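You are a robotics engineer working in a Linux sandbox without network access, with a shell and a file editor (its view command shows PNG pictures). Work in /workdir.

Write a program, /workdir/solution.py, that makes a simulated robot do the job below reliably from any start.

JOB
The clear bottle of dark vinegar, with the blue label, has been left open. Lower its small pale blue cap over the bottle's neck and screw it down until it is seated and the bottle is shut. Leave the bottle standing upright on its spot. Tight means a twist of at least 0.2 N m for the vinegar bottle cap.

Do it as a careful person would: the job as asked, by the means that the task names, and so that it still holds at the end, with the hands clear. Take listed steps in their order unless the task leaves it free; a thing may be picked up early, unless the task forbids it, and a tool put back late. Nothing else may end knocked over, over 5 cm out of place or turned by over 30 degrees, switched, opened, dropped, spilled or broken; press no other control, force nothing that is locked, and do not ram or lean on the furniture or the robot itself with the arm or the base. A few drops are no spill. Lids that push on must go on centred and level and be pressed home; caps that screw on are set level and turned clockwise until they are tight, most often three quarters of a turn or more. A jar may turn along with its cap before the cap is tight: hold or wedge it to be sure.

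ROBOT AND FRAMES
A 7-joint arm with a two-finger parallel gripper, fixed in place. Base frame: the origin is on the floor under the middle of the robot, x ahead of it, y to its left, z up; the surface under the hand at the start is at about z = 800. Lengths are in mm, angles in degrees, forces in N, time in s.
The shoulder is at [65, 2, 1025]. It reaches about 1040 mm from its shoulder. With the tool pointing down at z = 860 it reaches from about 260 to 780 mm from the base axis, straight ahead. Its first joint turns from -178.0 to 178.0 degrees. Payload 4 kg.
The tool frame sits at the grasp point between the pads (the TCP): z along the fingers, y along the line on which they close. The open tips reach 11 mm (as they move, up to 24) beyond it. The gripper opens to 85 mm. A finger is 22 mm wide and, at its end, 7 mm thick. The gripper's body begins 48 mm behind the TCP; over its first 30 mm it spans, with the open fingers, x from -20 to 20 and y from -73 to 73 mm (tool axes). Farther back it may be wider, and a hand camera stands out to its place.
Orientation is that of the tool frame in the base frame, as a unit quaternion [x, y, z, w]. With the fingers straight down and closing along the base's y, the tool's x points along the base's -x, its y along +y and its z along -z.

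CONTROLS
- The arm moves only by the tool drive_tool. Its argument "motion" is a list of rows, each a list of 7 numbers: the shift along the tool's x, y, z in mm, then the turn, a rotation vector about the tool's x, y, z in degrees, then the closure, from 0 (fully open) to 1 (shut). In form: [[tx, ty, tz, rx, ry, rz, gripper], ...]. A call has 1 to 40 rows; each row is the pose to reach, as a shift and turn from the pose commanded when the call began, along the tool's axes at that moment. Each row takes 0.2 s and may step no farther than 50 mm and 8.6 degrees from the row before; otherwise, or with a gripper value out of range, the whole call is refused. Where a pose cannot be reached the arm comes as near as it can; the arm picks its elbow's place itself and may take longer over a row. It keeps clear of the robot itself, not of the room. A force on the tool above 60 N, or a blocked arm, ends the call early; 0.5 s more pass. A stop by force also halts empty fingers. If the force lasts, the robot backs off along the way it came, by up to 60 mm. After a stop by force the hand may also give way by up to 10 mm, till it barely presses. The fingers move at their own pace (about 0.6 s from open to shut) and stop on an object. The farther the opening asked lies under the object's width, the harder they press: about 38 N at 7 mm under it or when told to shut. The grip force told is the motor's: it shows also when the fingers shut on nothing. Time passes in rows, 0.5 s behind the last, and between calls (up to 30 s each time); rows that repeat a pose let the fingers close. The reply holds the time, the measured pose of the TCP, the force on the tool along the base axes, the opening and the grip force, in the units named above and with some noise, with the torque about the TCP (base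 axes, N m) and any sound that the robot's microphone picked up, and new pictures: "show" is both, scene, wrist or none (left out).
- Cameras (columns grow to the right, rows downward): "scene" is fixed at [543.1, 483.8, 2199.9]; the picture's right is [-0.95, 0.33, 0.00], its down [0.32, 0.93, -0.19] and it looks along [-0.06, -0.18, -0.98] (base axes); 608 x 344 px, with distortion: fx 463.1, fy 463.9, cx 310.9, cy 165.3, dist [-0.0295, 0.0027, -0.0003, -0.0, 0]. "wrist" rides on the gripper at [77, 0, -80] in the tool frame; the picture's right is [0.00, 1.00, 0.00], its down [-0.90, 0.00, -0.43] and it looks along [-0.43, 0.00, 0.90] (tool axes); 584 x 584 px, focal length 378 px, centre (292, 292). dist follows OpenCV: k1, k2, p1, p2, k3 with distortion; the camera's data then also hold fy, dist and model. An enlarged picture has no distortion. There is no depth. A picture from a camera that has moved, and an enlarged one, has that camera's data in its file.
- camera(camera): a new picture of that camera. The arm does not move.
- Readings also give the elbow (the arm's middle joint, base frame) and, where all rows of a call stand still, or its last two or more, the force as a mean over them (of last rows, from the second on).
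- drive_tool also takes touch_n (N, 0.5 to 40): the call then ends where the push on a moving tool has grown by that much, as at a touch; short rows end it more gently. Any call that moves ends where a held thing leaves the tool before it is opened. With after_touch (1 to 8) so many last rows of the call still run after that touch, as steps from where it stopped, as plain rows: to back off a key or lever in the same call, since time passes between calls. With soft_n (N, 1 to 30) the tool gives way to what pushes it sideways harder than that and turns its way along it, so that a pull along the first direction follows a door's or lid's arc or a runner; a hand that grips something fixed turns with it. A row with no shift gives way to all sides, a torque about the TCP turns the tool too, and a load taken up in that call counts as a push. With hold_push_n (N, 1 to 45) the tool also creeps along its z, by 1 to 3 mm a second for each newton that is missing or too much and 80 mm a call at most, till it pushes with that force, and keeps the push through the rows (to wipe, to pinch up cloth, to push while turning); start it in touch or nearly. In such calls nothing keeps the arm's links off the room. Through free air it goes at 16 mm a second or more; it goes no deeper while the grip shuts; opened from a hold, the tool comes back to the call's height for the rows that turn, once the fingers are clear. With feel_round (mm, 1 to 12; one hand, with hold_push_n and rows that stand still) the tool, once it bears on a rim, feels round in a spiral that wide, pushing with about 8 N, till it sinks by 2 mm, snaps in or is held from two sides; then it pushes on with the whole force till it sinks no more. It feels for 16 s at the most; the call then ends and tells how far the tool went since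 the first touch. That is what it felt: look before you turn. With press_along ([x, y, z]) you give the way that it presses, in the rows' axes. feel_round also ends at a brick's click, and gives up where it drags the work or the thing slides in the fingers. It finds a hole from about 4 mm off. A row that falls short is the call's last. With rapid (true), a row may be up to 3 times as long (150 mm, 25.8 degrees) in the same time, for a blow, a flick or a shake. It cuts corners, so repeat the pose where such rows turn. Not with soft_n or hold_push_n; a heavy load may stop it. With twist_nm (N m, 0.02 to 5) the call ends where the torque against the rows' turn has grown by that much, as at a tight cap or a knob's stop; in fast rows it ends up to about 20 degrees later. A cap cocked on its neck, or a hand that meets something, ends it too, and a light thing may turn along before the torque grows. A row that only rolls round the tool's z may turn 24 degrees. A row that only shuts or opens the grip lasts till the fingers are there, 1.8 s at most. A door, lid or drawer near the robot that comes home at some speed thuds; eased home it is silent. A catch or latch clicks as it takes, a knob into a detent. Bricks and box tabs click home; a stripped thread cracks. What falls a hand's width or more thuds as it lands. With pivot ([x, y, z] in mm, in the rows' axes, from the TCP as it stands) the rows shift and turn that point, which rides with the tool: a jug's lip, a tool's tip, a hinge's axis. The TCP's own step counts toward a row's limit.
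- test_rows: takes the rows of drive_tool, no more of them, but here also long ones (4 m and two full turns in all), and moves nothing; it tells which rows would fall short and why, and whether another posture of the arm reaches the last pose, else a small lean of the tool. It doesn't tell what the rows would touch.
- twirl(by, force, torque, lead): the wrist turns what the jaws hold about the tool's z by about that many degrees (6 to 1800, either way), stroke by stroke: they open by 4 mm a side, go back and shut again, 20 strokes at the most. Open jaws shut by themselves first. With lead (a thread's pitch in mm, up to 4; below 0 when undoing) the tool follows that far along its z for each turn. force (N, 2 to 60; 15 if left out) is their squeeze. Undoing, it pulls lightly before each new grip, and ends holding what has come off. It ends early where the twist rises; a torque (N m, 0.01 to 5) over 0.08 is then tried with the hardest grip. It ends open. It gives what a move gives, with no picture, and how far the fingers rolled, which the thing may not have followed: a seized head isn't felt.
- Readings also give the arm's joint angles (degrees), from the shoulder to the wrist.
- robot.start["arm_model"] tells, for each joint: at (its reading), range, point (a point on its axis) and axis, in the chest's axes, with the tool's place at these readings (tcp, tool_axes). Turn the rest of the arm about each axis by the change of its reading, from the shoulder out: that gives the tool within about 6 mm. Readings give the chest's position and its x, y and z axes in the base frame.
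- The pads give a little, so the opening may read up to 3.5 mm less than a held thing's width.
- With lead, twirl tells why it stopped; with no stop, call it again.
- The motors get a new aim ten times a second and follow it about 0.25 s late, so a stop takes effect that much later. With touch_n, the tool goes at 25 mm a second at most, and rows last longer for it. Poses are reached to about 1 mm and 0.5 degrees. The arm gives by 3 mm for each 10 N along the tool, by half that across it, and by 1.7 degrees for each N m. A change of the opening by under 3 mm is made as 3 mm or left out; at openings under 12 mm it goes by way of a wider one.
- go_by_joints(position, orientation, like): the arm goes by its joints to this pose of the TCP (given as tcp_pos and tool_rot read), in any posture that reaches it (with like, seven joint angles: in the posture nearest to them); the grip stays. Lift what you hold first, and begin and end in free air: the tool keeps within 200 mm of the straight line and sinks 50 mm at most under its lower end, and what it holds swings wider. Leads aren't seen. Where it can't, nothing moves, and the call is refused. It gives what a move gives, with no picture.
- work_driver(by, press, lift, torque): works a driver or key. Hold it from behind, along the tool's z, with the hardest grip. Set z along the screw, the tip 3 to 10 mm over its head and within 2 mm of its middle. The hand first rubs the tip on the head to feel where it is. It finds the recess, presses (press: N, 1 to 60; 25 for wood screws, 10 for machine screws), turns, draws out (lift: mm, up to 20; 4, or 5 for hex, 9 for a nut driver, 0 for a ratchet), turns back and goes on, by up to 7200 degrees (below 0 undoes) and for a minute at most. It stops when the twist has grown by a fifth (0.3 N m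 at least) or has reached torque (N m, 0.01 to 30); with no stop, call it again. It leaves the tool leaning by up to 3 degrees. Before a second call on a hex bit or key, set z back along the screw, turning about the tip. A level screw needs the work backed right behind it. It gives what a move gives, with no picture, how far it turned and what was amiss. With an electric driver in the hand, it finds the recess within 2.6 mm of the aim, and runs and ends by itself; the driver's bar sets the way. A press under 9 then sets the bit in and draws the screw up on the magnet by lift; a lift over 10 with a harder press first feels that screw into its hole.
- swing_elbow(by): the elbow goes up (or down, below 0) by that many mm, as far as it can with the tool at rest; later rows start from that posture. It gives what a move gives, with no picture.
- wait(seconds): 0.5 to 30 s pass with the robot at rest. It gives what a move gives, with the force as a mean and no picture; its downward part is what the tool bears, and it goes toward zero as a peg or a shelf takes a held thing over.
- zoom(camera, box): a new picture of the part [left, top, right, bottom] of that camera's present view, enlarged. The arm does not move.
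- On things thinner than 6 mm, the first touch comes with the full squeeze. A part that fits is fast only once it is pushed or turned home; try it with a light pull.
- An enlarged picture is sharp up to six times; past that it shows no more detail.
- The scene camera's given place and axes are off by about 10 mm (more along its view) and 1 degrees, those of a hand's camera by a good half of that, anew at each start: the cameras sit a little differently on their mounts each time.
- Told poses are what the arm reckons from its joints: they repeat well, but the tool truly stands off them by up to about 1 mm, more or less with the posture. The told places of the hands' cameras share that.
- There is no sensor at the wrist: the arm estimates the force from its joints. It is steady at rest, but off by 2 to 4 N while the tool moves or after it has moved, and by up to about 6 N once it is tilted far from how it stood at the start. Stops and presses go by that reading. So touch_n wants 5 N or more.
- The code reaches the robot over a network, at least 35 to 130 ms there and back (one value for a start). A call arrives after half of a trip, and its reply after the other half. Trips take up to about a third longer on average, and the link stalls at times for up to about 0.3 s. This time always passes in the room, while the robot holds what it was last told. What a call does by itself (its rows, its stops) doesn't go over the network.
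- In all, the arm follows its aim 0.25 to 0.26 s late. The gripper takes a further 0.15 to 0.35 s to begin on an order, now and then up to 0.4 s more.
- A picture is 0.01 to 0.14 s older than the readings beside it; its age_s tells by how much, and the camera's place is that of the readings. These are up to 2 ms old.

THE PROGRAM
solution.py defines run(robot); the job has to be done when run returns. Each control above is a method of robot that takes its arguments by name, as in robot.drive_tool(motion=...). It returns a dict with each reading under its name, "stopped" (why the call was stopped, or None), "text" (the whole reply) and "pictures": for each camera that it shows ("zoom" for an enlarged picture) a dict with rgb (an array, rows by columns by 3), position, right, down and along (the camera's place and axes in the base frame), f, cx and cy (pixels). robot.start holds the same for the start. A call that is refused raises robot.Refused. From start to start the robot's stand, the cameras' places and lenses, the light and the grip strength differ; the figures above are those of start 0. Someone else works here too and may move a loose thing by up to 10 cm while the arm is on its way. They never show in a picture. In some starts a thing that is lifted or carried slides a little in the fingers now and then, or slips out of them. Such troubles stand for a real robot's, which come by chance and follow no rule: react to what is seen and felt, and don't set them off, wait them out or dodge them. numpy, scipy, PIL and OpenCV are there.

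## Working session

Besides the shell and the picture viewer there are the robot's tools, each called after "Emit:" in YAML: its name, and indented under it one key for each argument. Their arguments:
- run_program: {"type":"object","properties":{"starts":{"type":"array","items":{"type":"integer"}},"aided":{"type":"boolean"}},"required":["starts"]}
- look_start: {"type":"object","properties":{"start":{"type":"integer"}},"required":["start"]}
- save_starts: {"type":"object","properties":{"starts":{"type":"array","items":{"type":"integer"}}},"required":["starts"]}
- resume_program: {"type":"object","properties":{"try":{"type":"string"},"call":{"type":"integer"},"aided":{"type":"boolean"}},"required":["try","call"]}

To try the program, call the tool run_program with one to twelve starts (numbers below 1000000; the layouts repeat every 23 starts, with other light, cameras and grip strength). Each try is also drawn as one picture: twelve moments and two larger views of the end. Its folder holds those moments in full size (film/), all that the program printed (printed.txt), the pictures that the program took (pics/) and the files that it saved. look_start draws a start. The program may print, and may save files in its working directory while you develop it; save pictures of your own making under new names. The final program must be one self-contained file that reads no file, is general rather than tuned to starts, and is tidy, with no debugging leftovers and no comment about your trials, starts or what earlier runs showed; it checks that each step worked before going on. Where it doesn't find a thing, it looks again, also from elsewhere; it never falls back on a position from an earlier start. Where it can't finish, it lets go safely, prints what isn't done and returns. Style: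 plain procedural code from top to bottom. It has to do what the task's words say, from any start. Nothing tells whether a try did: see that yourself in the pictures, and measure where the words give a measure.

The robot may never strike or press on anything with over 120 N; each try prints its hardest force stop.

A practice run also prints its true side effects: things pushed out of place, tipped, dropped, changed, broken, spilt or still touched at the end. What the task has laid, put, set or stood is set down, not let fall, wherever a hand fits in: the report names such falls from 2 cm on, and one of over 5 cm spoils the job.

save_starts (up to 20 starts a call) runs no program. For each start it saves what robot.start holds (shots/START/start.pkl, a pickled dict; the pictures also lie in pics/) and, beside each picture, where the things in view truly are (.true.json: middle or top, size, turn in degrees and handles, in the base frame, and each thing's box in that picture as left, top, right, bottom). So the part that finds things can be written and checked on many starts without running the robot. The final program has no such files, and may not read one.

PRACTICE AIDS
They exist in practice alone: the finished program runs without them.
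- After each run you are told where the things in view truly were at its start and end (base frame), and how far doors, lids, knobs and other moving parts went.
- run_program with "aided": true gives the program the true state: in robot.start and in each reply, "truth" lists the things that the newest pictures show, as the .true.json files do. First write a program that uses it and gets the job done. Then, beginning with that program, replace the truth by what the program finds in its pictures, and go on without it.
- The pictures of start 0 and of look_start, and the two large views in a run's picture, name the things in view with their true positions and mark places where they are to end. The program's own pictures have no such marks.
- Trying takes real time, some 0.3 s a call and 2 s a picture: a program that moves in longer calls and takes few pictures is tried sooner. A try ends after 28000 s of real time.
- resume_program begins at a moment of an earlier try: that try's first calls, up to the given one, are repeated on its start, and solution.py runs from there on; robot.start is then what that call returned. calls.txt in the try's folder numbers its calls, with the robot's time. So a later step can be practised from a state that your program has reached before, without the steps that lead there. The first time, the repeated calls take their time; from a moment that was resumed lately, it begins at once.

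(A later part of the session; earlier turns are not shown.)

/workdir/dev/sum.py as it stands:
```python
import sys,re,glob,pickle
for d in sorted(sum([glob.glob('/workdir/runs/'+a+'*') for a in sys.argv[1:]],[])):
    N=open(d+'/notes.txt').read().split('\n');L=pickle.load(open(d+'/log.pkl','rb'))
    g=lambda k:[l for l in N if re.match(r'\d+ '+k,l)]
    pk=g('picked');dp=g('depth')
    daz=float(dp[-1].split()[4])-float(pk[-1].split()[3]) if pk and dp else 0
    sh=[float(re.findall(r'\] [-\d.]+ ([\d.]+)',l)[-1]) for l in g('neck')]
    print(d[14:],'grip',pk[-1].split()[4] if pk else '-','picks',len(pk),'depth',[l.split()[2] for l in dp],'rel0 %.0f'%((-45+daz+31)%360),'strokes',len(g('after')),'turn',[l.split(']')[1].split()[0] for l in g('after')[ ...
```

Emit:
run_program:
  starts: [53,57,58,61,62,63,64,65,66,67]

```text
start 53: the program ran to its end; ended at 278 s after 165 calls; force stops 0; side effects: none; picture: runs/029_start53/film.png
truly, at the start (base frame, mm): vinegar bottle middle [557.0, 619.0, 899.0], turned -31.0 degrees; vinegar bottle cap middle [382.0, 212.0, 831.0], turned -45.0 degrees; leek middle [477.0, 316.0, 829.0], turned -45.0 degrees; bamboo chopping board middle [359.0, 282.0, 809.0], turned -45.0 degrees; scrap of leek skin middle [259.0, 151.0, 801.0], turned -40.0 degrees; small rice bowl middle [442.0, 445.0, 828.0], turned -65.0 degrees; piece of raw pork middle [444.0, 448.0, 824.0]; glass wok lid middle [189.0, 374.0, 839.0], turned -45.0 degrees; large soup bowl middle [589.0, 485.0, 855.0], turned 105.0 degrees; white china plate middle [590.0, 487.0, 823.0], turned -41.0 degrees; white china plate middle [593.0, 488.0, 817.0], turned 55.0 degrees; steel plate middle [594.0, 489.0, 812.0], turned -45.0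 degrees
truly, at the end (base frame, mm): vinegar bottle middle [559.0, 618.0, 899.0], turned -34.0 degrees; vinegar bottle cap middle [559.0, 618.0, 990.0], turned 26.0 degrees; large soup bowl middle [589.0, 485.0, 855.0], turned 105.0 degrees; salt jar lid middle [488.0, 660.0, 896.0], turned to -0.0 degrees (shut 0.0, open 85.0); oil jug lid middle [426.0, 717.0, 962.0], turned to -0.0 degrees (shut 0.0, open 85.0); white china plate middle [590.0, 487.0, 823.0], turned -41.0 degrees; piece of raw pork middle [444.0, 448.0, 824.0]; white china plate middle [593.0, 488.0, 817.0], turned 55.0 degrees; small rice bowl middle [442.0, 445.0, 828.0], turned -65.0 degrees; steel plate middle [594.0, 489.0, 812.0], turned -45.0 degrees; glass salt jar middle [476.0, 659.0, 845.0], turned -179.0 degrees; glass oil jug middle [415.0, 714.0, 877.0], turned -160.0 degrees; leek middle [477.0, 316.0, 829.0], turned -45.0 degrees; sugar jar lid middle [360.0, 793.0, 896.0], turned to -0.0 degrees (shut 0.0, open 85.0); bamboo chopping board middle [359.0, 282.0, 809.0], turned -45.0 degrees; dish soap pump middle [301.0, 842.0, 1042.0], slid to -0.0 (shut 0.0, open 16.0)
truly, parts that move: kitchen scale tare button slides from 0 (shut) to 2 (open) mm: -0 at the start, -0 to -0 on the way, -0 at the end; salt jar lid turns from 0 (shut) to 85 (open) degrees: -0 at the start, -0 to -0 on the way, -0 at the end; oil jug lid turns from 0 (shut) to 85 (open) degrees: -0 at the start, -0 to -0 on the way, -0 at the end; sugar jar lid turns from 0 (shut) to 85 (open) degrees: -0 at the start, -0 to -0 on the way, -0 at the end; dish soap pump slides from 0 (shut) to 16 (open) mm: -0 at the start, -0 to -0 on the way, -0 at the end
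Done: the cap is seated and tightened, and the bottle stands upright on its spot.

start 57: the program ran to its end; ended at 401 s after 231 calls; force stops 0; side effects: none; picture: runs/029_start57/film.png
truly, at the start (base frame, mm): vinegar bottle middle [593.0, 584.0, 899.0], turned -31.0 degrees; glass wok lid middle [224.0, 338.0, 839.0], turned -45.0 degrees
truly, at the end (base frame, mm): vinegar bottle middle [597.0, 583.0, 899.0], turned -32.0 degrees; vinegar bottle cap middle [597.0, 583.0, 990.0], turned -83.0 degrees; salt jar lid middle [524.0, 624.0, 896.0], turned to -0.0 degrees (shut 0.0, open 85.0); large soup bowl middle [624.0, 449.0, 855.0], turned 105.0 degrees; oil jug lid middle [461.0, 682.0, 962.0], turned to -0.0 degrees (shut 0.0, open 85.0); white china plate middle [626.0, 451.0, 823.0], turned -41.0 degrees; piece of raw pork middle [480.0, 413.0, 824.0]; small rice bowl middle [478.0, 410.0, 828.0], turned -65.0 degrees; white china plate middle [628.0, 452.0, 817.0], turned 55.0 degrees; steel plate middle [629.0, 454.0, 812.0], turned -45.0 degrees; glass salt jar middle [512.0, 624.0, 845.0], turned -179.0 degrees; glass oil jug middle [451.0, 678.0, 877.0], turned -160.0 degrees; leek middle [512.0, 281.0, 829.0], turned -45.0 degrees; sugar jar lid middle [396.0, 757.0, 896.0], turned to -0.0 degrees (shut 0.0, open 85.0); bamboo chopping board middle [394.0, 247.0, 809.0], turned -45.0 degrees; dish soap pump middle [336.0, 807.0, 1042.0], slid to -0.0 (shut 0.0, open 16.0)
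truly, parts that move: salt jar lid turns from 0 (shut) to 85 (open) degrees: -0 at the start, -0 to -0 on the way, -0 at the end; oil jug lid turns from 0 (shut) to 85 (open) degrees: -0 at the start, -0 to -0 on the way, -0 at the end; sugar jar lid turns from 0 (shut) to 85 (open) degrees: -0 at the start, -0 to -0 on the way, -0 at the end; dish soap pump slides from 0 (shut) to 16 (open) mm: -0 at the start, -0 to -0 on the way, -0 at the end
Fetching the cap anew: the cap slipped out of the fingers.
Done: the cap is seated and tightened, and the bottle stands upright on its spot.

start 58: the program ran to its end; ended at 280 s after 167 calls; force stops 0; side effects: none; picture: runs/029_start58/film.png
truly, at the start (base frame, mm): vinegar bottle middle [557.0, 619.0, 899.0], turned -31.0 degrees; glass wok lid middle [189.0, 374.0, 839.0], turned -45.0 degrees
truly, at the end (base frame, mm): vinegar bottle middle [559.0, 618.0, 899.0], turned -31.0 degrees; vinegar bottle cap middle [559.0, 618.0, 990.0], turned 29.0 degrees; large soup bowl middle [589.0, 485.0, 855.0], turned 105.0 degrees; salt jar lid middle [488.0, 659.0, 896.0], turned to -0.0 degrees (shut 0.0, open 85.0); oil jug lid middle [426.0, 717.0, 962.0], turned to -0.0 degrees (shut 0.0, open 85.0); white china plate middle [590.0, 487.0, 823.0], turned -41.0 degrees; piece of raw pork middle [444.0, 448.0, 824.0]; white china plate middle [593.0, 488.0, 817.0], turned 55.0 degrees; small rice bowl middle [442.0, 445.0, 828.0], turned -65.0 degrees; steel plate middle [594.0, 489.0, 812.0], turned -45.0 degrees; glass salt jar middle [477.0, 659.0, 845.0], turned -179.0 degrees; glass oil jug middle [415.0, 714.0, 877.0], turned -160.0 degrees; leek middle [477.0, 316.0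, 829.0], turned -45.0 degrees; sugar jar lid middle [360.0, 793.0, 896.0], turned to -0.0 degrees (shut 0.0, open 85.0); bamboo chopping board middle [359.0, 282.0, 809.0], turned -45.0 degrees; dish soap pump middle [301.0, 842.0, 1042.0], slid to -0.0 (shut 0.0, open 16.0)
truly, parts that move: salt jar lid turns from 0 (shut) to 85 (open) degrees: -0 at the start, -0 to -0 on the way, -0 at the end; oil jug lid turns from 0 (shut) to 85 (open) degrees: -0 at the start, -0 to -0 on the way, -0 at the end; sugar jar lid turns from 0 (shut) to 85 (open) degrees: -0 at the start, -0 to -0 on the way, -0 at the end; dish soap pump slides from 0 (shut) to 16 (open) mm: -0 at the start, -0 to -0 on the way, -0 at the end
Done: the cap is seated and tightened, and the bottle stands upright on its spot.

start 61: the program ran to its end; ended at 268 s after 157 calls; force stops 0; side effects: none; picture: runs/029_start61/film.png
truly, at the start (base frame, mm): vinegar bottle middle [593.0, 584.0, 899.0], turned -31.0 degrees; glass wok lid middle [224.0, 338.0, 839.0], turned -45.0 degrees; vinegar bottle cap middle [417.0, 177.0, 831.0], turned -45.0 degrees; bamboo chopping board middle [394.0, 247.0, 809.0], turned -45.0 degrees; scrap of leek skin middle [294.0, 116.0, 801.0], turned -40.0 degrees; leek middle [512.0, 281.0, 829.0], turned -45.0 degrees; small rice bowl middle [478.0, 410.0, 828.0], turned -65.0 degrees; piece of raw pork middle [480.0, 413.0, 824.0]
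truly, at the end (base frame, mm): vinegar bottle middle [594.0, 585.0, 899.0], turned -33.0 degrees; vinegar bottle cap middle [594.0, 585.0, 990.0], turned 29.0 degrees; salt jar lid middle [523.0, 624.0, 896.0], turned to -0.0 degrees (shut 0.0, open 85.0); large soup bowl middle [624.0, 449.0, 855.0], turned 105.0 degrees; oil jug lid middle [461.0, 682.0, 962.0], turned to -0.0 degrees (shut 0.0, open 85.0); white china plate middle [626.0, 451.0, 823.0], turned -41.0 degrees; piece of raw pork middle [480.0, 413.0, 824.0]; small rice bowl middle [478.0, 410.0, 828.0], turned -65.0 degrees; white china plate middle [628.0, 452.0, 817.0], turned 55.0 degrees; steel plate middle [629.0, 454.0, 812.0], turned -45.0 degrees; glass salt jar middle [512.0, 624.0, 845.0], turned -179.0 degrees; glass oil jug middle [451.0, 678.0, 877.0], turned -160.0 degrees; leek middle [512.0, 281.0, 829.0], turned -45.0 degrees; sugar jar lid middle [396.0, 757.0, 896.0], turned to -0.0 degrees (shut 0.0, open 85.0); bamboo chopping board middle [394.0, 247.0, 809.0], turned -45.0 degrees; dish soap pump middle [336.0, 807.0, 1042.0], slid to -0.0 (shut 0.0, open 16.0)
truly, parts that move: kitchen scale tare button slides from 0 (shut) to 2 (open) mm: -0 at the start, -0 to -0 on the way, -0 at the end; salt jar lid turns from 0 (shut) to 85 (open) degrees: -0 at the start, -0 to -0 on the way, -0 at the end; oil jug lid turns from 0 (shut) to 85 (open) degrees: -0 at the start, -0 to -0 on the way, -0 at the end; sugar jar lid turns from 0 (shut) to 85 (open) degrees: -0 at the start, -0 to -0 on the way, -0 at the end; dish soap pump slides from 0 (shut) to 16 (open) mm: -0 at the start, -0 to -0 on the way, -0 at the end
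Done: the cap is seated and tightened, and the bottle stands upright on its spot.

start 62: the program ran to its end; ended at 275 s after 162 calls; force stops 0; side effects: none; picture: runs/029_start62/film.png
truly, at the start (base frame, mm): vinegar bottle middle [558.0, 619.0, 899.0], turned -31.0 degrees; vinegar bottle cap middle [382.0, 212.0, 831.0], turned -45.0 degrees; scrap of leek skin middle [259.0, 151.0, 801.0], turned -40.0 degrees; bamboo chopping board middle [359.0, 282.0, 809.0], turned -45.0 degrees; leek middle [477.0, 316.0, 829.0], turned -45.0 degrees; glass wok lid middle [189.0, 374.0, 839.0], turned -45.0 degrees; small rice bowl middle [443.0, 445.0, 828.0], turned -65.0 degrees; piece of raw pork middle [444.0, 448.0, 824.0]
truly, at the end (base frame, mm): vinegar bottle middle [559.0, 618.0, 899.0], turned -31.0 degrees; vinegar bottle cap middle [559.0, 618.0, 990.0], turned 34.0 degrees; large soup bowl middle [589.0, 484.0, 855.0], turned 105.0 degrees; salt jar lid middle [488.0, 659.0, 896.0], turned to -0.0 degrees (shut 0.0, open 85.0); oil jug lid middle [426.0, 717.0, 962.0], turned to -0.0 degrees (shut 0.0, open 85.0); white china plate middle [591.0, 486.0, 823.0], turned -41.0 degrees; piece of raw pork middle [444.0, 448.0, 824.0]; white china plate middle [593.0, 488.0, 817.0], turned 55.0 degrees; small rice bowl middle [443.0, 445.0, 828.0], turned -65.0 degrees; steel plate middle [594.0, 489.0, 812.0], turned -45.0 degrees; glass salt jar middle [477.0, 659.0, 845.0], turned -179.0 degrees; glass oil jug middle [416.0, 713.0, 877.0], turned -160.0 degrees; leek middle [477.0, 316.0, 829.0], turned -45.0 degrees; sugar jar lid middle [361.0, 793.0, 896.0], turned to -0.0 degrees (shut 0.0, open 85.0);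 bamboo chopping board middle [359.0, 282.0, 809.0], turned -45.0 degrees; dish soap pump middle [301.0, 842.0, 1042.0], slid to -0.0 (shut 0.0, open 16.0)
truly, parts that move: kitchen scale tare button slides from 0 (shut) to 2 (open) mm: -0 at the start, -0 to -0 on the way, -0 at the end; salt jar lid turns from 0 (shut) to 85 (open) degrees: -0 at the start, -0 to -0 on the way, -0 at the end; oil jug lid turns from 0 (shut) to 85 (open) degrees: -0 at the start, -0 to -0 on the way, -0 at the end; sugar jar lid turns from 0 (shut) to 85 (open) degrees: -0 at the start, -0 to -0 on the way, -0 at the end; dish soap pump slides from 0 (shut) to 16 (open) mm: -0 at the start, -0 to -0 on the way, -0 at the end
Done: the cap is seated and tightened, and the bottle stands upright on its spot.

start 63: the program ran to its end; ended at 265 s after 160 calls; force stops 0; side effects: none; picture: runs/029_start63/film.png
truly, at the start (base frame, mm): vinegar bottle middle [593.0, 584.0, 899.0], turned -31.0 degrees; glass wok lid middle [225.0, 338.0, 839.0], turned -45.0 degrees; pink dish rag middle [185.0, 767.0, 1063.0], its own corners [[173.0, 812.0, 990.0], [166.0, 756.0, 990.0], [184.0, 716.0, 1003.0], [204.0, 794.0, 989.0]], 21% lying open
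truly, at the end (base frame, mm): vinegar bottle middle [596.0, 586.0, 899.0], turned -36.0 degrees; vinegar bottle cap middle [596.0, 586.0, 990.0], turned 26.0 degrees; salt jar lid middle [524.0, 624.0, 896.0], turned to -0.0 degrees (shut 0.0, open 85.0); large soup bowl middle [624.0, 449.0, 855.0], turned 105.0 degrees; oil jug lid middle [461.0, 682.0, 962.0], turned to -0.0 degrees (shut 0.0, open 85.0); white china plate middle [626.0, 451.0, 823.0], turned -41.0 degrees; piece of raw pork middle [480.0, 412.0, 824.0]; small rice bowl middle [478.0, 409.0, 828.0], turned -65.0 degrees; white china plate middle [628.0, 452.0, 817.0], turned 55.0 degrees; steel plate middle [630.0, 454.0, 812.0], turned -45.0 degrees; glass salt jar middle [512.0, 624.0, 845.0], turned -179.0 degrees; glass oil jug middle [451.0, 678.0, 877.0], turned -160.0 degrees; leek middle [513.0, 281.0, 829.0], turned -45.0 degrees; sugar jar lid middle [396.0, 757.0, 896.0], turned to -0.0 degrees (shut 0.0, open 85.0); bamboo chopping board middle [395.0, 247.0, 809.0], turned -45.0 degrees; dish soap pump middle [337.0, 807.0, 1042.0], slid to -0.0 (shut 0.0, open 16.0)
truly, parts that move: salt jar lid turns from 0 (shut) to 85 (open) degrees: -0 at the start, -0 to -0 on the way, -0 at the end; oil jug lid turns from 0 (shut) to 85 (open) degrees: -0 at the start, -0 to -0 on the way, -0 at the end; sugar jar lid turns from 0 (shut) to 85 (open) degrees: -0 at the start, -0 to -0 on the way, -0 at the end; dish soap pump slides from 0 (shut) to 16 (open) mm: -0 at the start, -0 to -0 on the way, -0 at the end
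Done: the cap is seated and tightened, and the bottle stands upright on its spot.

start 64: the program ran to its end; ended at 272 s after 163 calls; force stops 0; side effects: none; picture: runs/029_start64/film.png
truly, at the start (base frame, mm): vinegar bottle middle [557.0, 619.0, 899.0], turned -31.0 degrees; vinegar bottle cap middle [382.0, 212.0, 831.0], turned -45.0 degrees; bamboo chopping board middle [359.0, 282.0, 809.0], turned -45.0 degrees; leek middle [477.0, 316.0, 829.0], turned -45.0 degrees; scrap of leek skin middle [259.0, 151.0, 801.0], turned -40.0 degrees; glass wok lid middle [189.0, 374.0, 839.0], turned -45.0 degrees; small rice bowl middle [442.0, 445.0, 828.0], turned -65.0 degrees; piece of raw pork middle [444.0, 448.0, 824.0]
truly, at the end (base frame, mm): vinegar bottle middle [556.0, 619.0, 899.0], turned -32.0 degrees; vinegar bottle cap middle [556.0, 619.0, 990.0], turned 27.0 degrees; large soup bowl middle [589.0, 485.0, 855.0], turned 105.0 degrees; salt jar lid middle [488.0, 660.0, 896.0], turned to -0.0 degrees (shut 0.0, open 85.0); oil jug lid middle [426.0, 717.0, 962.0], turned to -0.0 degrees (shut 0.0, open 85.0); white china plate middle [590.0, 487.0, 823.0], turned -41.0 degrees; piece of raw pork middle [444.0, 448.0, 824.0]; small rice bowl middle [442.0, 445.0, 828.0], turned -65.0 degrees; steel plate middle [594.0, 489.0, 812.0], turned -45.0 degrees; glass salt jar middle [476.0, 659.0, 845.0], turned -179.0 degrees; glass oil jug middle [415.0, 714.0, 877.0], turned -160.0 degrees; leek middle [477.0, 316.0, 829.0], turned -45.0 degrees; sugar jar lid middle [360.0, 793.0, 896.0], turned to -0.0 degrees (shut 0.0, open 85.0); bamboo chopping board middle [359.0, 282.0, 809.0], turned -45.0 degrees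; dish soap pump middle [301.0, 842.0, 1042.0], slid to -0.0 (shut 0.0, open 16.0); glass sugar jar middle [349.0, 790.0, 845.0], turned -167.0 degrees
truly, parts that move: salt jar lid turns from 0 (shut) to 85 (open) degrees: -0 at the start, -0 to -0 on the way, -0 at the end; oil jug lid turns from 0 (shut) to 85 (open) degrees: -0 at the start, -0 to -0 on the way, -0 at the end; sugar jar lid turns from 0 (shut) to 85 (open) degrees: -0 at the start, -0 to -0 on the way, -0 at the end; dish soap pump slides from 0 (shut) to 16 (open) mm: -0 at the start, -0 to -0 on the way, -0 at the end
Done: the cap is seated and tightened, and the bottle stands upright on its spot.

start 65: the program ran to its end; ended at 268 s after 156 calls; force stops 0; side effects: none; picture: runs/029_start65/film.png
truly, at the start (base frame, mm): vinegar bottle middle [593.0, 584.0, 899.0], turned -31.0 degrees; glass wok lid middle [224.0, 338.0, 839.0], turned -45.0 degrees; vinegar bottle cap middle [417.0, 177.0, 831.0], turned -45.0 degrees; bamboo chopping board middle [394.0, 247.0, 809.0], turned -45.0 degrees; small rice bowl middle [478.0, 410.0, 828.0], turned -65.0 degrees; piece of raw pork middle [480.0, 413.0, 824.0]
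truly, at the end (base frame, mm): vinegar bottle middle [595.0, 584.0, 899.0], turned -35.0 degrees; vinegar bottle cap middle [595.0, 584.0, 990.0], turned 26.0 degrees; salt jar lid middle [524.0, 624.0, 896.0], turned to -0.0 degrees (shut 0.0, open 85.0); large soup bowl middle [624.0, 449.0, 855.0], turned 105.0 degrees; oil jug lid middle [461.0, 682.0, 962.0], turned to -0.0 degrees (shut 0.0, open 85.0); white china plate middle [626.0, 451.0, 823.0], turned -41.0 degrees; piece of raw pork middle [480.0, 413.0, 824.0]; small rice bowl middle [478.0, 410.0, 828.0], turned -65.0 degrees; white china plate middle [628.0, 452.0, 817.0], turned 55.0 degrees; steel plate middle [629.0, 454.0, 812.0], turned -45.0 degrees; glass salt jar middle [512.0, 624.0, 845.0], turned -179.0 degrees; glass oil jug middle [451.0, 678.0, 877.0], turned -160.0 degrees; leek middle [512.0, 281.0, 829.0], turned -45.0 degrees; sugar jar lid middle [396.0, 757.0, 896.0], turned to -0.0 degrees (shut 0.0, open 85.0); bamboo chopping board middle [394.0, 247.0, 809.0], turned -45.0 degrees; dish soap pump middle [336.0, 807.0, 1042.0], slid to -0.0 (shut 0.0, open 16.0)
truly, parts that move: salt jar lid turns from 0 (shut) to 85 (open) degrees: -0 at the start, -0 to -0 on the way, -0 at the end; oil jug lid turns from 0 (shut) to 85 (open) degrees: -0 at the start, -0 to -0 on the way, -0 at the end; sugar jar lid turns from 0 (shut) to 85 (open) degrees: -0 at the start, -0 to -0 on the way, -0 at the end; dish soap pump slides from 0 (shut) to 16 (open) mm: -0 at the start, -0 to -0 on the way, -0 at the end
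Done: the cap is seated and tightened, and the bottle stands upright on its spot.

start 66: the program ran to its end; ended at 255 s after 154 calls; force stops 0; side effects: none; picture: runs/029_start66/film.png
truly, at the start (base frame, mm): vinegar bottle middle [557.0, 619.0, 899.0], turned -31.0 degrees; vinegar bottle cap middle [382.0, 212.0, 831.0], turned -45.0 degrees; scrap of leek skin middle [259.0, 151.0, 801.0], turned -40.0 degrees; bamboo chopping board middle [359.0, 282.0, 809.0], turned -45.0 degrees
truly, at the end (base frame, mm): vinegar bottle middle [559.0, 619.0, 899.0], turned -32.0 degrees; vinegar bottle cap middle [559.0, 619.0, 990.0], turned 28.0 degrees; large soup bowl middle [589.0, 485.0, 855.0], turned 105.0 degrees; salt jar lid middle [488.0, 660.0, 896.0], turned to -0.0 degrees (shut 0.0, open 85.0); oil jug lid middle [426.0, 717.0, 962.0], turned to -0.0 degrees (shut 0.0, open 85.0); white china plate middle [590.0, 487.0, 823.0], turned -41.0 degrees; piece of raw pork middle [444.0, 448.0, 824.0]; white china plate middle [593.0, 488.0, 817.0], turned 55.0 degrees; small rice bowl middle [442.0, 445.0, 828.0], turned -65.0 degrees; steel plate middle [594.0, 489.0, 812.0], turned -45.0 degrees; glass salt jar middle [476.0, 659.0, 845.0], turned -179.0 degrees; glass oil jug middle [415.0, 714.0, 877.0], turned -160.0 degrees; leek middle [477.0, 316.0, 829.0], turned -45.0 degrees; sugar jar lid middle [360.0, 793.0, 896.0], turned to -0.0 degrees (shut 0.0, open 85.0); bamboo chopping board middle [359.0, 282.0, 809.0], turned -45.0 degrees; dish soap pump middle [301.0, 842.0, 1042.0], slid to -0.0 (shut 0.0, open 16.0)
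truly, parts that move: kitchen scale tare button slides from 0 (shut) to 2 (open) mm: -0 at the start, -0 to -0 on the way, -0 at the end; salt jar lid turns from 0 (shut) to 85 (open) degrees: -0 at the start, -0 to -0 on the way, -0 at the end; oil jug lid turns from 0 (shut) to 85 (open) degrees: -0 at the start, -0 to -0 on the way, -0 at the end; sugar jar lid turns from 0 (shut) to 85 (open) degrees: -0 at the start, -0 to -0 on the way, -0 at the end; dish soap pump slides from 0 (shut) to 16 (open) mm: -0 at the start, -0 to -0 on the way, -0 at the end
Done: the cap is seated and tightened, and the bottle stands upright on its spot.

start 67: the program ran to its end; ended at 271 s after 160 calls; force stops 0; side effects: none; picture: runs/029_start67/film.png
truly, at the start (base frame, mm): vinegar bottle middle [593.0, 584.0, 899.0], turned -31.0 degrees; vinegar bottle cap middle [417.0, 177.0, 831.0], turned -45.0 degrees; scrap of leek skin middle [294.0, 116.0, 801.0], turned -40.0 degrees; bamboo chopping board middle [394.0, 247.0, 809.0], turned -45.0 degrees; leek middle [512.0, 281.0, 829.0], turned -45.0 degrees
truly, at the end (base frame, mm): vinegar bottle middle [593.0, 585.0, 899.0], turned -32.0 degrees; vinegar bottle cap middle [593.0, 585.0, 990.0], turned 31.0 degrees; salt jar lid middle [523.0, 624.0, 896.0], turned to -0.0 degrees (shut 0.0, open 85.0); large soup bowl middle [624.0, 449.0, 855.0], turned 105.0 degrees; oil jug lid middle [461.0, 682.0, 962.0], turned to -0.0 degrees (shut 0.0, open 85.0); white china plate middle [626.0, 451.0, 823.0], turned -41.0 degrees; piece of raw pork middle [480.0, 413.0, 824.0]; small rice bowl middle [478.0, 410.0, 828.0], turned -65.0 degrees; white china plate middle [628.0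, 452.0, 817.0], turned 55.0 degrees; steel plate middle [629.0, 454.0, 812.0], turned -45.0 degrees; glass salt jar middle [512.0, 624.0, 845.0], turned -179.0 degrees; glass oil jug middle [451.0, 678.0, 877.0], turned -160.0 degrees; leek middle [512.0, 281.0, 829.0], turned -45.0 degrees; sugar jar lid middle [396.0, 757.0, 896.0], turned to -0.0 degrees (shut 0.0, open 85.0); bamboo chopping board middle [394.0, 247.0, 809.0], turned -45.0 degrees; dish soap pump middle [336.0, 807.0, 1042.0], slid to -0.0 (shut 0.0, open 16.0)
truly, parts that move: salt jar lid turns from 0 (shut) to 85 (open) degrees: -0 at the start, -0 to -0 on the way, -0 at the end; oil jug lid turns from 0 (shut) to 85 (open) degrees: -0 at the start, -0 to -0 on the way, -0 at the end; sugar jar lid turns from 0 (shut) to 85 (open) degrees: -0 at the start, -0 to -0 on the way, -0 at the end; dish soap pump slides from 0 (shut) to 16 (open) mm: -0 at the start, -0 to -0 on the way, -0 at the end
Done: the cap is seated and tightened, and the bottle stands upright on its spot.
```

```bash
cd /workdir && python3 dev/sum.py 029 | cut -c1-330
```

```text
029_start53 grip 21.0 picks 1 depth ['18.38'] rel0 329 strokes 9 turn ['20', '-2', '-2', '2', '3'] gap ['25.9', '25.9', '24.4', '23.7'] stops [] final [' [ 1.58 -2.69 -2.13] 0.63 ']
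029_start57 grip 20.5 picks 4 depth ['19.05'] rel0 332 strokes 9 turn ['19', '0', '0', '1', '1'] gap ['26.4', '26.4', '19.2', '18.8'] stops [] final [' [ 3.97 -0.84 -1.5 ] 0.06 ']
029_start58 grip 38.8 picks 1 depth ['18.28'] rel0 329 strokes 9 turn ['23', '-2', '-2', '-1', '0'] gap ['22.8', '22.1', '20.5', '21.6'] stops [] final [' [ 1.66 -1.71 -1.87] 0.25 ']
029_start61 grip 34.1 picks 1 depth ['18.74'] rel0 332 strokes 9 turn ['19', '-1', '-1', '0', '2'] gap ['22.4', '20.0', '20.5', '23.1'] stops [] final [' [ 0.86  1.67 -1.4 ] 0.17 ']
029_start62 grip 30.8 picks 1 depth ['18.2'] rel0 329 strokes 9 turn ['22', '-2', '-1', '-1', '0'] gap ['20.1', '21.7', '20.9', '20.5'] stops [] final [' [ 1.36 -2.4  -2.  ] 0.32 ']
029_start63 grip 42.5 picks 1 depth ['19.22'] rel0 332 strokes 9 turn ['18', '0', '0', '5', '6'] gap ['22.8', '21.2', '22.8', '21.6'] stops [] final [' [ 2.69  2.19 -1.61] 0.09 ']
029_start64 grip 33.6 picks 1 depth ['19.19'] rel0 329 strokes 9 turn ['18', '-1', '-1', '0', '1'] gap ['23.2', '22.0', '21.2', '22.3'] stops [] final [' [-0.54 -1.01 -1.53] 0.3 ']
029_start65 grip 28.4 picks 1 depth ['18.68'] rel0 332 strokes 9 turn ['20', '-1', '0', '1', '4'] gap ['21.6', '22.1', '24.8', '21.6'] stops [] final [' [ 2.59  0.52 -1.66] 0.06 ']
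029_start66 grip 21.7 picks 1 depth ['18.81'] rel0 329 strokes 9 turn ['19', '0', '0', '1', '1'] gap ['24.5', '26.5', '24.5', '23.9'] stops [] final [' [ 2.43 -0.93 -1.94] 0.06 ']
029_start67 grip 30.0 picks 1 depth ['19.08'] rel0 332 strokes 9 turn ['17', '-1', '-1', '0', '1'] gap ['21.7', '22.4', '19.9', '22.8'] stops [] final [' [-0.18  1.03 -1.58] 0.1 ']
```

```bash
cd /workdir; ls; ls dev; wc -l dev/sol.py; cat dev/sol.py | sed -n 1,430p
```

```text
dev
pics
runs
shots
solution.py
start0
an1.py
an2.py
an3.py
an4.py
an5.py
an6.py
ba.pkl
collect14.py
data.py
data2.py
ed.py
exp.py
exp2.py
exp_gap.py
f1.py
geo.py
idx.py
kin.py
lib.py
m.py
mont.py
scene0.png
scene1.png
sol.py
sol_v1.py
sum.py
sum2.py
sum3.py
t1.py
t10.py
t11.pkl
t11.py
t12.py
t13.py
t14.py
t15.py
t16.py
t17.py
t2.py
t3.py
t4.py
t5.py
t6.py
t7.py
t8.py
t9.py
v.png
v2.png
vis.py
wrap.py
wrist0.png
wrist1.png
860 dev/sol.py
"""Screw the pale blue cap onto the open vinegar bottle, which stays where it stands.

Lengths are in mm, angles in degrees, forces in N. Things are found by colour and then
measured by fitting their outlines to the edges in enlarged pictures.
"""
import cv2
import numpy as np
from scipy.optimize import least_squares
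from scipy.spatial.transform import Rotation

UP = np.array([0.0, 0.0, 1.0])
TABLE = 800.0                      # rough height of the counter; only guides the search
SHOULDER = np.array([60.0, 0.0, 1025.0])
STIFFNESS = 520e3                  # N mm for each radian that the loaded arm gives about its shoulder

CAP_HALF = 13.1                    # half the height of the cap's wall
NECK_RADIUS = 13.5
BODY_RADIUS = 31.0
BOTTLE_HEIGHT = 198.0
LABEL_DROP = 118.0                 # from the neck's rim down to the label's dark band

GRASP = np.array([0.0, 0.0, 12.0])  # point of the tool that is put on the cap's axis
TIPS = np.array([10.5, 0.0, 23.5])  # lowest edge of the nearly shut, leaning finger tips
GRASP_HEIGHT = 7.0                 # of that point over the cap's middle
TILT = 40.0                        # the bottle is out of reach of a hand that points down
STROKE = (40.0, 10.0)              # the hand's headings at the bottle, from the bottle's bearing
TWIST = (31.0, 19.0)               # the same for the tightening twists
TIGHTENING_PUSH = 52.0
TIP_GAP = 24.0                     # opening that sets both tips on the cap's top
WIDE = 60.0                        # opening for picking the cap up
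CLEAR = 47.0                       # opening that frees the cap and keeps the fingers off the wall
POSTURE = np.array([15, 10, -20, 100, 0, 45, -140])


class Unfinished(Exception):
    """The job cannot go on."""


class Blocked(Unfinished):
    """The hand does not get to where it is sent."""


class CapLost(Unfinished):
    """The cap is not where the hand expects it and has to be fetched anew."""


# ---------------------------------------------------------------- geometry

def unit(v):
    return v / np.linalg.norm(v, axis=-1, keepdims=True)


def heading(azimuth):
    return np.array([np.cos(np.radians(azimuth)), np.sin(np.radians(azimuth)), 0.0])


def azimuth_of(direction):
    return np.degrees(np.arctan2(direction[1], direction[0]))


def bearing(point):
    return azimuth_of(point - SHOULDER)


def angle_between(a, b):
    return np.degrees(np.arccos(np.clip(a @ b, -1, 1)))


def turned(directions, rotation):
    return Rotation.from_rotvec(rotation, degrees=True).as_matrix() @ directions


def tool_axes(azimuth, tilt=TILT):
    """Fingers leaning from straight down toward the azimuth, closing level, camera beneath."""
    z = np.sin(np.radians(tilt)) * heading(azimuth) - np.cos(np.radians(tilt)) * UP
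    y = heading(azimuth + 90)
    return np.column_stack([np.cross(y, z), y, z])


# ---------------------------------------------------------------- outlines

def outline(*curves):
    """Points and tangents of some curves."""
    return np.vstack(curves), np.vstack([unit(np.gradient(c, axis=0)) for c in curves])


def facing(eye, centre, axis):
    """Directions across the axis: toward the eye, and sideways."""
    side = unit(np.cross(axis, eye - centre))
    return np.cross(side, axis), side


def ring(front, side, start, end, count):
    angles = np.linspace(start, end, count)[:, None]
    return np.cos(angles) * front + np.sin(angles) * side


def pad_outline(point, axes):
    """Edges of the fully open finger pads."""
    edges = [((-11, 42.6, -22), (-11, 42.6, 6), 12), ((-6, 42.6, 11), (6, 42.6, 11), 8),
             ((11, 44, 7.85), (11, 48, 7.85), 8), ((11, 44, -22), (11, 44, 5), 12),
             ((11, 49.1, -22), (11, 49.1, 5), 12), ((11, 45, -26.3), (11, 48.5, -26.3), 6)]
    return outline(*[point + (np.linspace(a, b, n) * [1, s, 1] - GRASP) @ axes.T
                     for s in (-1, 1) for a, b, n in edges])


def neck_outline(eye, top, walls=True):
    front, side = facing(eye, top, UP)
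    curves = [top + NECK_RADIUS * ring(front, side, -np.pi, 0.97 * np.pi, 60)]
    if walls:
        edge = np.arccos(NECK_RADIUS / ((eye - top) @ front))
        for out in NECK_RADIUS * ring(front, side, -edge, edge, 2):
            curves.append(top + out - np.linspace(2, 16, 16)[:, None] * UP)
    return outline(*curves)


def cap_outline(eye, middle, axis):
    """The slightly tapered cap with its bore or its domed top; the axis points out of the top."""
    front, side = facing(eye, middle, axis)
    foot, top = middle - CAP_HALF * axis, middle + CAP_HALF * axis
    distance = (eye - middle) @ front
    edge = np.arccos(min(18 / distance, 0.9))
    curves = [foot + 18.2 * ring(front, side, -0.88 * edge, 0.88 * edge, 24),
              top + 16.5 * ring(front, side, -1.2, 1.2, 20)]
    curves += [np.linspace(foot + axis + 18.4 * out, top - 3.2 * axis + 17.7 * out, 14)
               for out in ring(front, side, -edge, edge, 2)]
    if (eye - foot) @ axis < 0:
        curves.append(foot + 18.2 * ring(-front, side, -1.1, 1.1, 8))
        curves.append(foot + 14.3 * ring(front, side, -np.pi, 0.83 * np.pi, 12))
    else:
        across = np.sin(np.linspace(-1.2, 1.2, 20))[:, None]
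        depth = np.sqrt(1 - across ** 2)
        dome = 0.8
        behind = np.clip((eye - top) @ axis / distance * 16.5 / (2 * dome), -depth, depth)
        curves.append(top + 16.5 * (across * side - behind * front)
                      + dome * (depth ** 2 - behind ** 2) * axis)
    return outline(*curves)


# ---------------------------------------------------------------- pictures

def make_view(picture, mount=np.zeros(6)):
    """A picture with its camera's pose, corrected by the shift and turn of its mount."""
    told = Rotation.from_matrix(np.column_stack([picture[k] for k in ('right', 'down', 'along')]))
    return dict(picture, eye=picture['position'] + told.apply(mount[:3]),
                axes=(told * Rotation.from_rotvec(mount[3:], degrees=True)).as_matrix())


def project(view, points):
    local = (points - view['eye']) @ view['axes']
    flat = local[..., :2] / np.maximum(local[..., 2:], 1)
    return flat * view['f'] + [view['cx'] - 0.5, view['cy'] - 0.5]


def draw(view, shape):
    """Pixels and pixel normals of an outline."""
    points, tangents = shape
    pixels = project(view, points)
    along = unit(project(view, points + 0.05 * tangents) - pixels)
    return pixels, along[:, ::-1] * [1, -1]


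def sample(image, pixels, outside=0.0):
    pixels = pixels.astype(np.float32)
    return cv2.remap(image, pixels[..., 0], pixels[..., 1], cv2.INTER_LINEAR, borderValue=[outside] * 4)


def tones(view, blur):
    return cv2.GaussianBlur(np.log(view['rgb'].astype(np.float32) + 15), (0, 0), blur)


def tints(view):
    """How much bluer and how much greener than the picture's greys each pixel is."""
    red, green, blue = cv2.split(tones(view, 1))
    tint = np.dstack([blue - red, green - (red + blue) / 2])
    some = tint[::3, ::3].reshape(-1, 2)
    cast = np.zeros(2, np.float32)
    for width in (0.25, 0.15, 0.1):
        greys = some[np.abs(some - cast).max(1) < width]
        cast = np.median(greys, 0) if len(greys) else cast
    return cv2.split(tint - cast)


def cap_colour(view):
    blue, green = tints(view)
    return np.exp(-((blue - 0.22) / 0.13) ** 4 - ((green - 0.02) / 0.05) ** 4)


def label_colour(view):
    blue, green = tints(view)
    return np.clip((blue - 0.25) / 0.2, 0, 1) * (np.abs(green) < 0.15)


def edge_field(view, grain):
    """At each pixel, the doubled direction of the edge there, weighted by how clear it is."""
    image = tones(view, max(0.7, 0.35 * grain))
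    dx, dy = cv2.Sobel(image, -1, 1, 0) / 8, cv2.Sobel(image, -1, 0, 1) / 8
    xx, yy, xy = (dx * dx).sum(2), (dy * dy).sum(2), (dx * dy).sum(2)
    power = xx + yy + np.clip(3 * np.median(xx + yy), 1e-5, 1.5e-3)
    return cv2.GaussianBlur(np.dstack([(xx - yy) / power, 2 * xy / power]), (0, 0), max(0.6, 0.5 * grain))


def agreement(field, view, shape, shifts=np.zeros((1, 3))):
    """How well an outline, moved by each of the shifts, runs along the edges (1 at best)."""
    nx, ny = draw(view, shape)[1].T
    wanted = np.column_stack([nx * nx - ny * ny, 2 * nx * ny]) / len(nx)
    return np.tensordot(sample(field, project(view, shape[0] + shifts[:, None])), wanted)


def slide(view, shapes, across, deep, step):
    """For each outline, the shift that lays it best along the picture's edges, and its score."""
    middle = shapes[0][0].mean(0)
    distance = np.linalg.norm(middle - view['eye'])
    ray = (middle - view['eye']) / distance
    field = edge_field(view, step * view['f'] / distance)
    right = unit(np.cross(view['axes'][:, 1], ray))
    steps = np.arange(-across, across + step / 2, step)
    grid = (steps[:, None, None] * right + steps[:, None] * np.cross(ray, right)).reshape(-1, 3)
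    depth_step = step * distance / np.linalg.norm(shapes[0][0] - middle, axis=1).max()
    count = round(deep / depth_step)
    shifts = [grid + k * depth_step * ray for k in range(-count, count + 1)]
    found = []
    for shape in shapes:
        scores = np.concatenate([agreement(field, view, shape, layer) for layer in shifts])
        found.append((np.vstack(shifts)[scores.argmax()], scores.max()))
    return found


def nearest_edges(image, pixels, normals, reach):
    """The strongest edge along each normal, and whether there is one."""
    offsets = np.arange(-np.ceil(reach) - 2, np.ceil(reach) + 2.1, 0.5)
    lines = pixels[:, None] + offsets[:, None] * normals[:, None]
    along = normals[:, None, ::-1] * [1, -1]
    profile = np.mean([sample(image, lines + k * along, np.nan) for k in range(-2, 3)], 0)
    slope = np.nan_to_num(np.linalg.norm(profile[:, 2:] - profile[:, :-2], axis=2))
    before, here, after, offsets = slope[:, :-2], slope[:, 1:-1], slope[:, 2:], offsets[2:-2]
    peaks = here * (here > before) * (here >= after)
    best = np.arange(len(pixels)), (peaks * np.exp(-0.5 * (offsets / reach) ** 2)).argmax(1)
    bend = np.minimum(before - 2 * here + after, -1e-9)[best]
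    seen = peaks[best] > 0.012
    offset = np.where(seen, offsets[best[1]] + 0.25 * (before - after)[best] / bend, 0)
    return pixels + offset[:, None] * normals, seen


def fit(view, drawing, guess, spread, first_reach):
    """Refine the numbers that drawing() takes; also the share of the outline that lies on edges."""
    image = tones(view, 0.8)
    numbers = guess
    for reach in np.geomspace(max(first_reach, 3), 2, 6):
        pixels, normals = drawing(numbers)
        edges, seen = nearest_edges(image, pixels, normals, reach)

        def misses(x):
            return ((drawing(x)[0] - edges) * normals).sum(1) * seen

        def cost(x):
            miss = misses(x) * 4 / reach
            return np.r_[np.sign(miss) * np.sqrt(np.log1p(miss ** 2)), (x - guess) / spread]

        numbers = least_squares(cost, numbers, max_nfev=12).x
    return numbers, np.mean(seen & (np.abs(misses(numbers)) < 1.2))


def pixels_per_mm(view, point):
    return view['f'] / ((point - view['eye']) @ view['axes'][:, 2])


def fit_neck(view, guess, across, deep):
    """The middle of the neck's rim, or None."""
    step = max(0.7, across / 25)
    (shift, score), = slide(view, [neck_outline(view['eye'], guess)], across, deep, step)
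    top, share = fit(view, lambda x: draw(view, neck_outline(view['eye'], x, walls=False)),
                     guess + shift, np.full(3, 20.0), 1.2 * step * pixels_per_mm(view, guess))
    note('neck', top, score, share)
    return top if score > 0.4 and share > 0.65 else None


def fit_cap(view, guess, axes, across, deep, step=0.7, least=0.38):
    """The cap's middle, its axis, which lies near one of the given ones, and its score; or None."""
    scale = pixels_per_mm(view, guess)
    slid = slide(view, [cap_outline(view['eye'], guess, axis) for axis in axes], across, deep, step)
    field = edge_field(view, 0.5 * scale)
    caps = []
    for k in np.argsort([-score for _, score in slid])[:3 + len(axes) // 40]:
        def shape(x):
            return cap_outline(view['eye'], x[:3], turned(axes[k], x[3:]))

        x, _ = fit(view, lambda x: draw(view, shape(x)), np.r_[guess + slid[k][0], 0, 0, 0],
                   np.array([20, 20, 20, 8, 8, 8]), 1.5 * step * scale)
        caps.append((x[:3], turned(axes[k], x[3:]), agreement(field, view, shape(x))[0]))
    cap = max(caps, key=lambda cap: cap[2])
    note('cap', *cap)
    return cap if cap[2] > least else None


def cap_spots(view):
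    """Places on the counter with a patch of the cap's colour and size, likeliest first."""
    x, y = np.meshgrid(np.arange(-200, 950, 3.0), np.arange(-900, 900, 3.0))
    ground = np.dstack([x, y, np.full_like(x, TABLE + 30)])
    radius = 3 * np.hypot(*np.mgrid[-15:16, -15:16])
    disc, around = radius < 14, (radius > 32) & (radius < 45)
    score = cv2.filter2D(sample(cap_colour(view), project(view, ground)), -1,
                         disc / disc.sum() - 1.5 * around / around.sum())
    peaks = (score == cv2.dilate(score, np.ones((21, 21)))) & (score > 0.3)
    return ground[peaks][np.argsort(-score[peaks])]


def neck_spots(view):
    """Places where a neck would be if a dark blue patch were the bottle's label, likeliest first."""
    blue = cv2.GaussianBlur(label_colour(view), (0, 0), 9)
    peaks = (blue == cv2.dilate(blue, np.ones((41, 41)))) & (blue > 0.1)
    spots = []
    for v, u in np.argwhere(peaks)[np.argsort(-blue[peaks])]:
        ray = view['axes'] @ [(u - view['cx']) / view['f'], (v - view['cy']) / view['f'], 1]
        depth = (TABLE + BOTTLE_HEIGHT - LABEL_DROP - view['eye'][2]) / min(ray[2], -1e-3)
        if depth < 900:
            spots.append(view['eye'] + depth * ray + 0.8 * BODY_RADIUS * unit(ray * [1, 1, 0]) + LABEL_DROP * UP)
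    return spots


def label_band(view, neck):
    """The label's dark band, unwrapped degree by degree; NaN where it is not in view."""
    out = np.array([heading(a) for a in range(360)])
    points = neck + BODY_RADIUS * out - np.arange(LABEL_DROP - 12, LABEL_DROP + 10)[:, None, None] * UP
    band = sample(label_colour(view), project(view, points), np.nan)
    band[:, out @ facing(view['eye'], neck, UP)[0] < 0.55] = np.nan
    return band


def label_turn(before, now):
    """How far the bottle has turned clockwise between two bands."""
    turns = np.arange(-30, 61)
    gaps = [np.abs(before - np.roll(now, turn, 1)) for turn in turns]
    return turns[np.argmin([(np.nansum(gap) + 10) / (np.isfinite(gap).sum() + 10) for gap in gaps])]


# ---------------------------------------------------------------- the arm

def hand_pose(arm):
    axes = Rotation.from_quat(arm['reply']['tool_rot']).as_matrix()
    return arm['reply']['tcp_pos'] + axes @ GRASP, axes


def drive(arm, poses, **options):
    """Run through poses of the grasp point, reckoned from the pose last aimed at."""
    point, axes = arm['aim']
    rows = [np.r_[axes.T @ (p - point), Rotation.from_matrix(axes.T @ a).as_rotvec(degrees=True),
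                  arm['closure']].tolist() for p, a in poses]
    arm['reply'] = arm['robot'].drive_tool(motion=rows, pivot=GRASP.tolist(), **options)
    arm['aim'] = hand_pose(arm) if arm['reply']['stopped'] else poses[-1]
    stopped = arm['reply']['stopped']
    if arm['holding'] and arm['reply']['opening'] < 20:
        arm['holding'] = False
        raise CapLost('the cap slipped out of the fingers')
    return stopped


def between(start, end, share):
    rotation = Rotation.from_matrix(end[1] @ start[1].T).as_rotvec()
    return start[0] + share * (end[0] - start[0]), Rotation.from_rotvec(share * rotation).as_matrix() @ start[1]


def path(start, end, step):
    turn = np.degrees(Rotation.from_matrix(end[1] @ start[1].T).magnitude())
    count = int(max(np.linalg.norm(end[0] - start[0]) / step, turn / 6)) + 1
    return [between(start, end, k / count) for k in range(1, count + 1)]


def move(arm, point, axes, step=35.0, within=6.0, **options):
    """A straight move through free air, repeated till the hand is near enough."""
    miss = np.inf
    for _ in range(6):
        arm['aim'] = hand_pose(arm)
        # The arm overshoots on very small corrections, so these are only made in part.
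        poses = path(arm['aim'], between(arm['aim'], (point, axes), 0.65 if miss < 2 else 1), step)[:38]
        stopped = drive(arm, poses + poses[-1:] * 2, **options)
        miss = np.linalg.norm(hand_pose(arm)[0] - point)
        if stopped and 'left the tool' not in stopped and miss > 6:
            raise Blocked(f'the arm was stopped on its way ({stopped})')
        if miss < within:
            return
    if miss > 6:
        raise Blocked('the arm does not reach its goal')


def rise(arm, height):
    point, axes = hand_pose(arm)
    if point[2] < height:
        move(arm, np.r_[point[:2], height], axes)


def hop(arm, point, axes):
    """Go to a pose over the things on the counter, turning the way that the last joint allows."""
    here, now = hand_pose(arm)
    far = np.linalg.norm((point - here)[:2]) > 60
    height = max(point[2], here[2] - 60, TABLE + 200 * far)
    rise(arm, height)
    rolls = [(azimuth_of(a[:, 1]) - bearing(p) - 70) % 360 - 20 for p, a in ((here, now), (point, axes))]
    if abs(rolls[0] - rolls[1]) > 140:
        halfway = np.r_[(here + point)[:2] / 2, height]
        move(arm, halfway, tool_axes(bearing(halfway) + np.mean(rolls), 0))
    if height > point[2] + 10:
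        move(arm, np.r_[point[:2], height], axes)
    move(arm, point, axes, step=25)


def set_opening(arm, opening):
    arm['closure'], arm['holding'] = max(1 - opening / 85, 0.0), False
    drive(arm, [arm['aim']])


def grip_cap(arm):
    set_opening(arm, 0)
    if not 22 < arm['reply']['opening'] < 42:
        raise CapLost('the fingers missed the cap')


def look(arm, camera='wrist'):
    picture = arm['robot'].camera(camera=camera)['pictures'][camera]
    return dict(make_view(picture, arm['mounts'][camera]), camera=camera)


def enlarge(arm, view, point, half_width):
    """An enlarged picture of the surroundings of a point."""
    size = np.array(view['rgb'].shape[1::-1])
    width = int(np.clip(2 * half_width * pixels_per_mm(view, point), 60, size.min()))
    corner = np.clip(project(view, point) - width / 2, 0, size - width).astype(int)
    reply = arm['robot'].zoom(camera=view['camera'], box=[*corner.tolist(), *(corner + width).tolist()])
    return make_view(reply['pictures']['zoom'], arm['mounts'][view['camera']])
```

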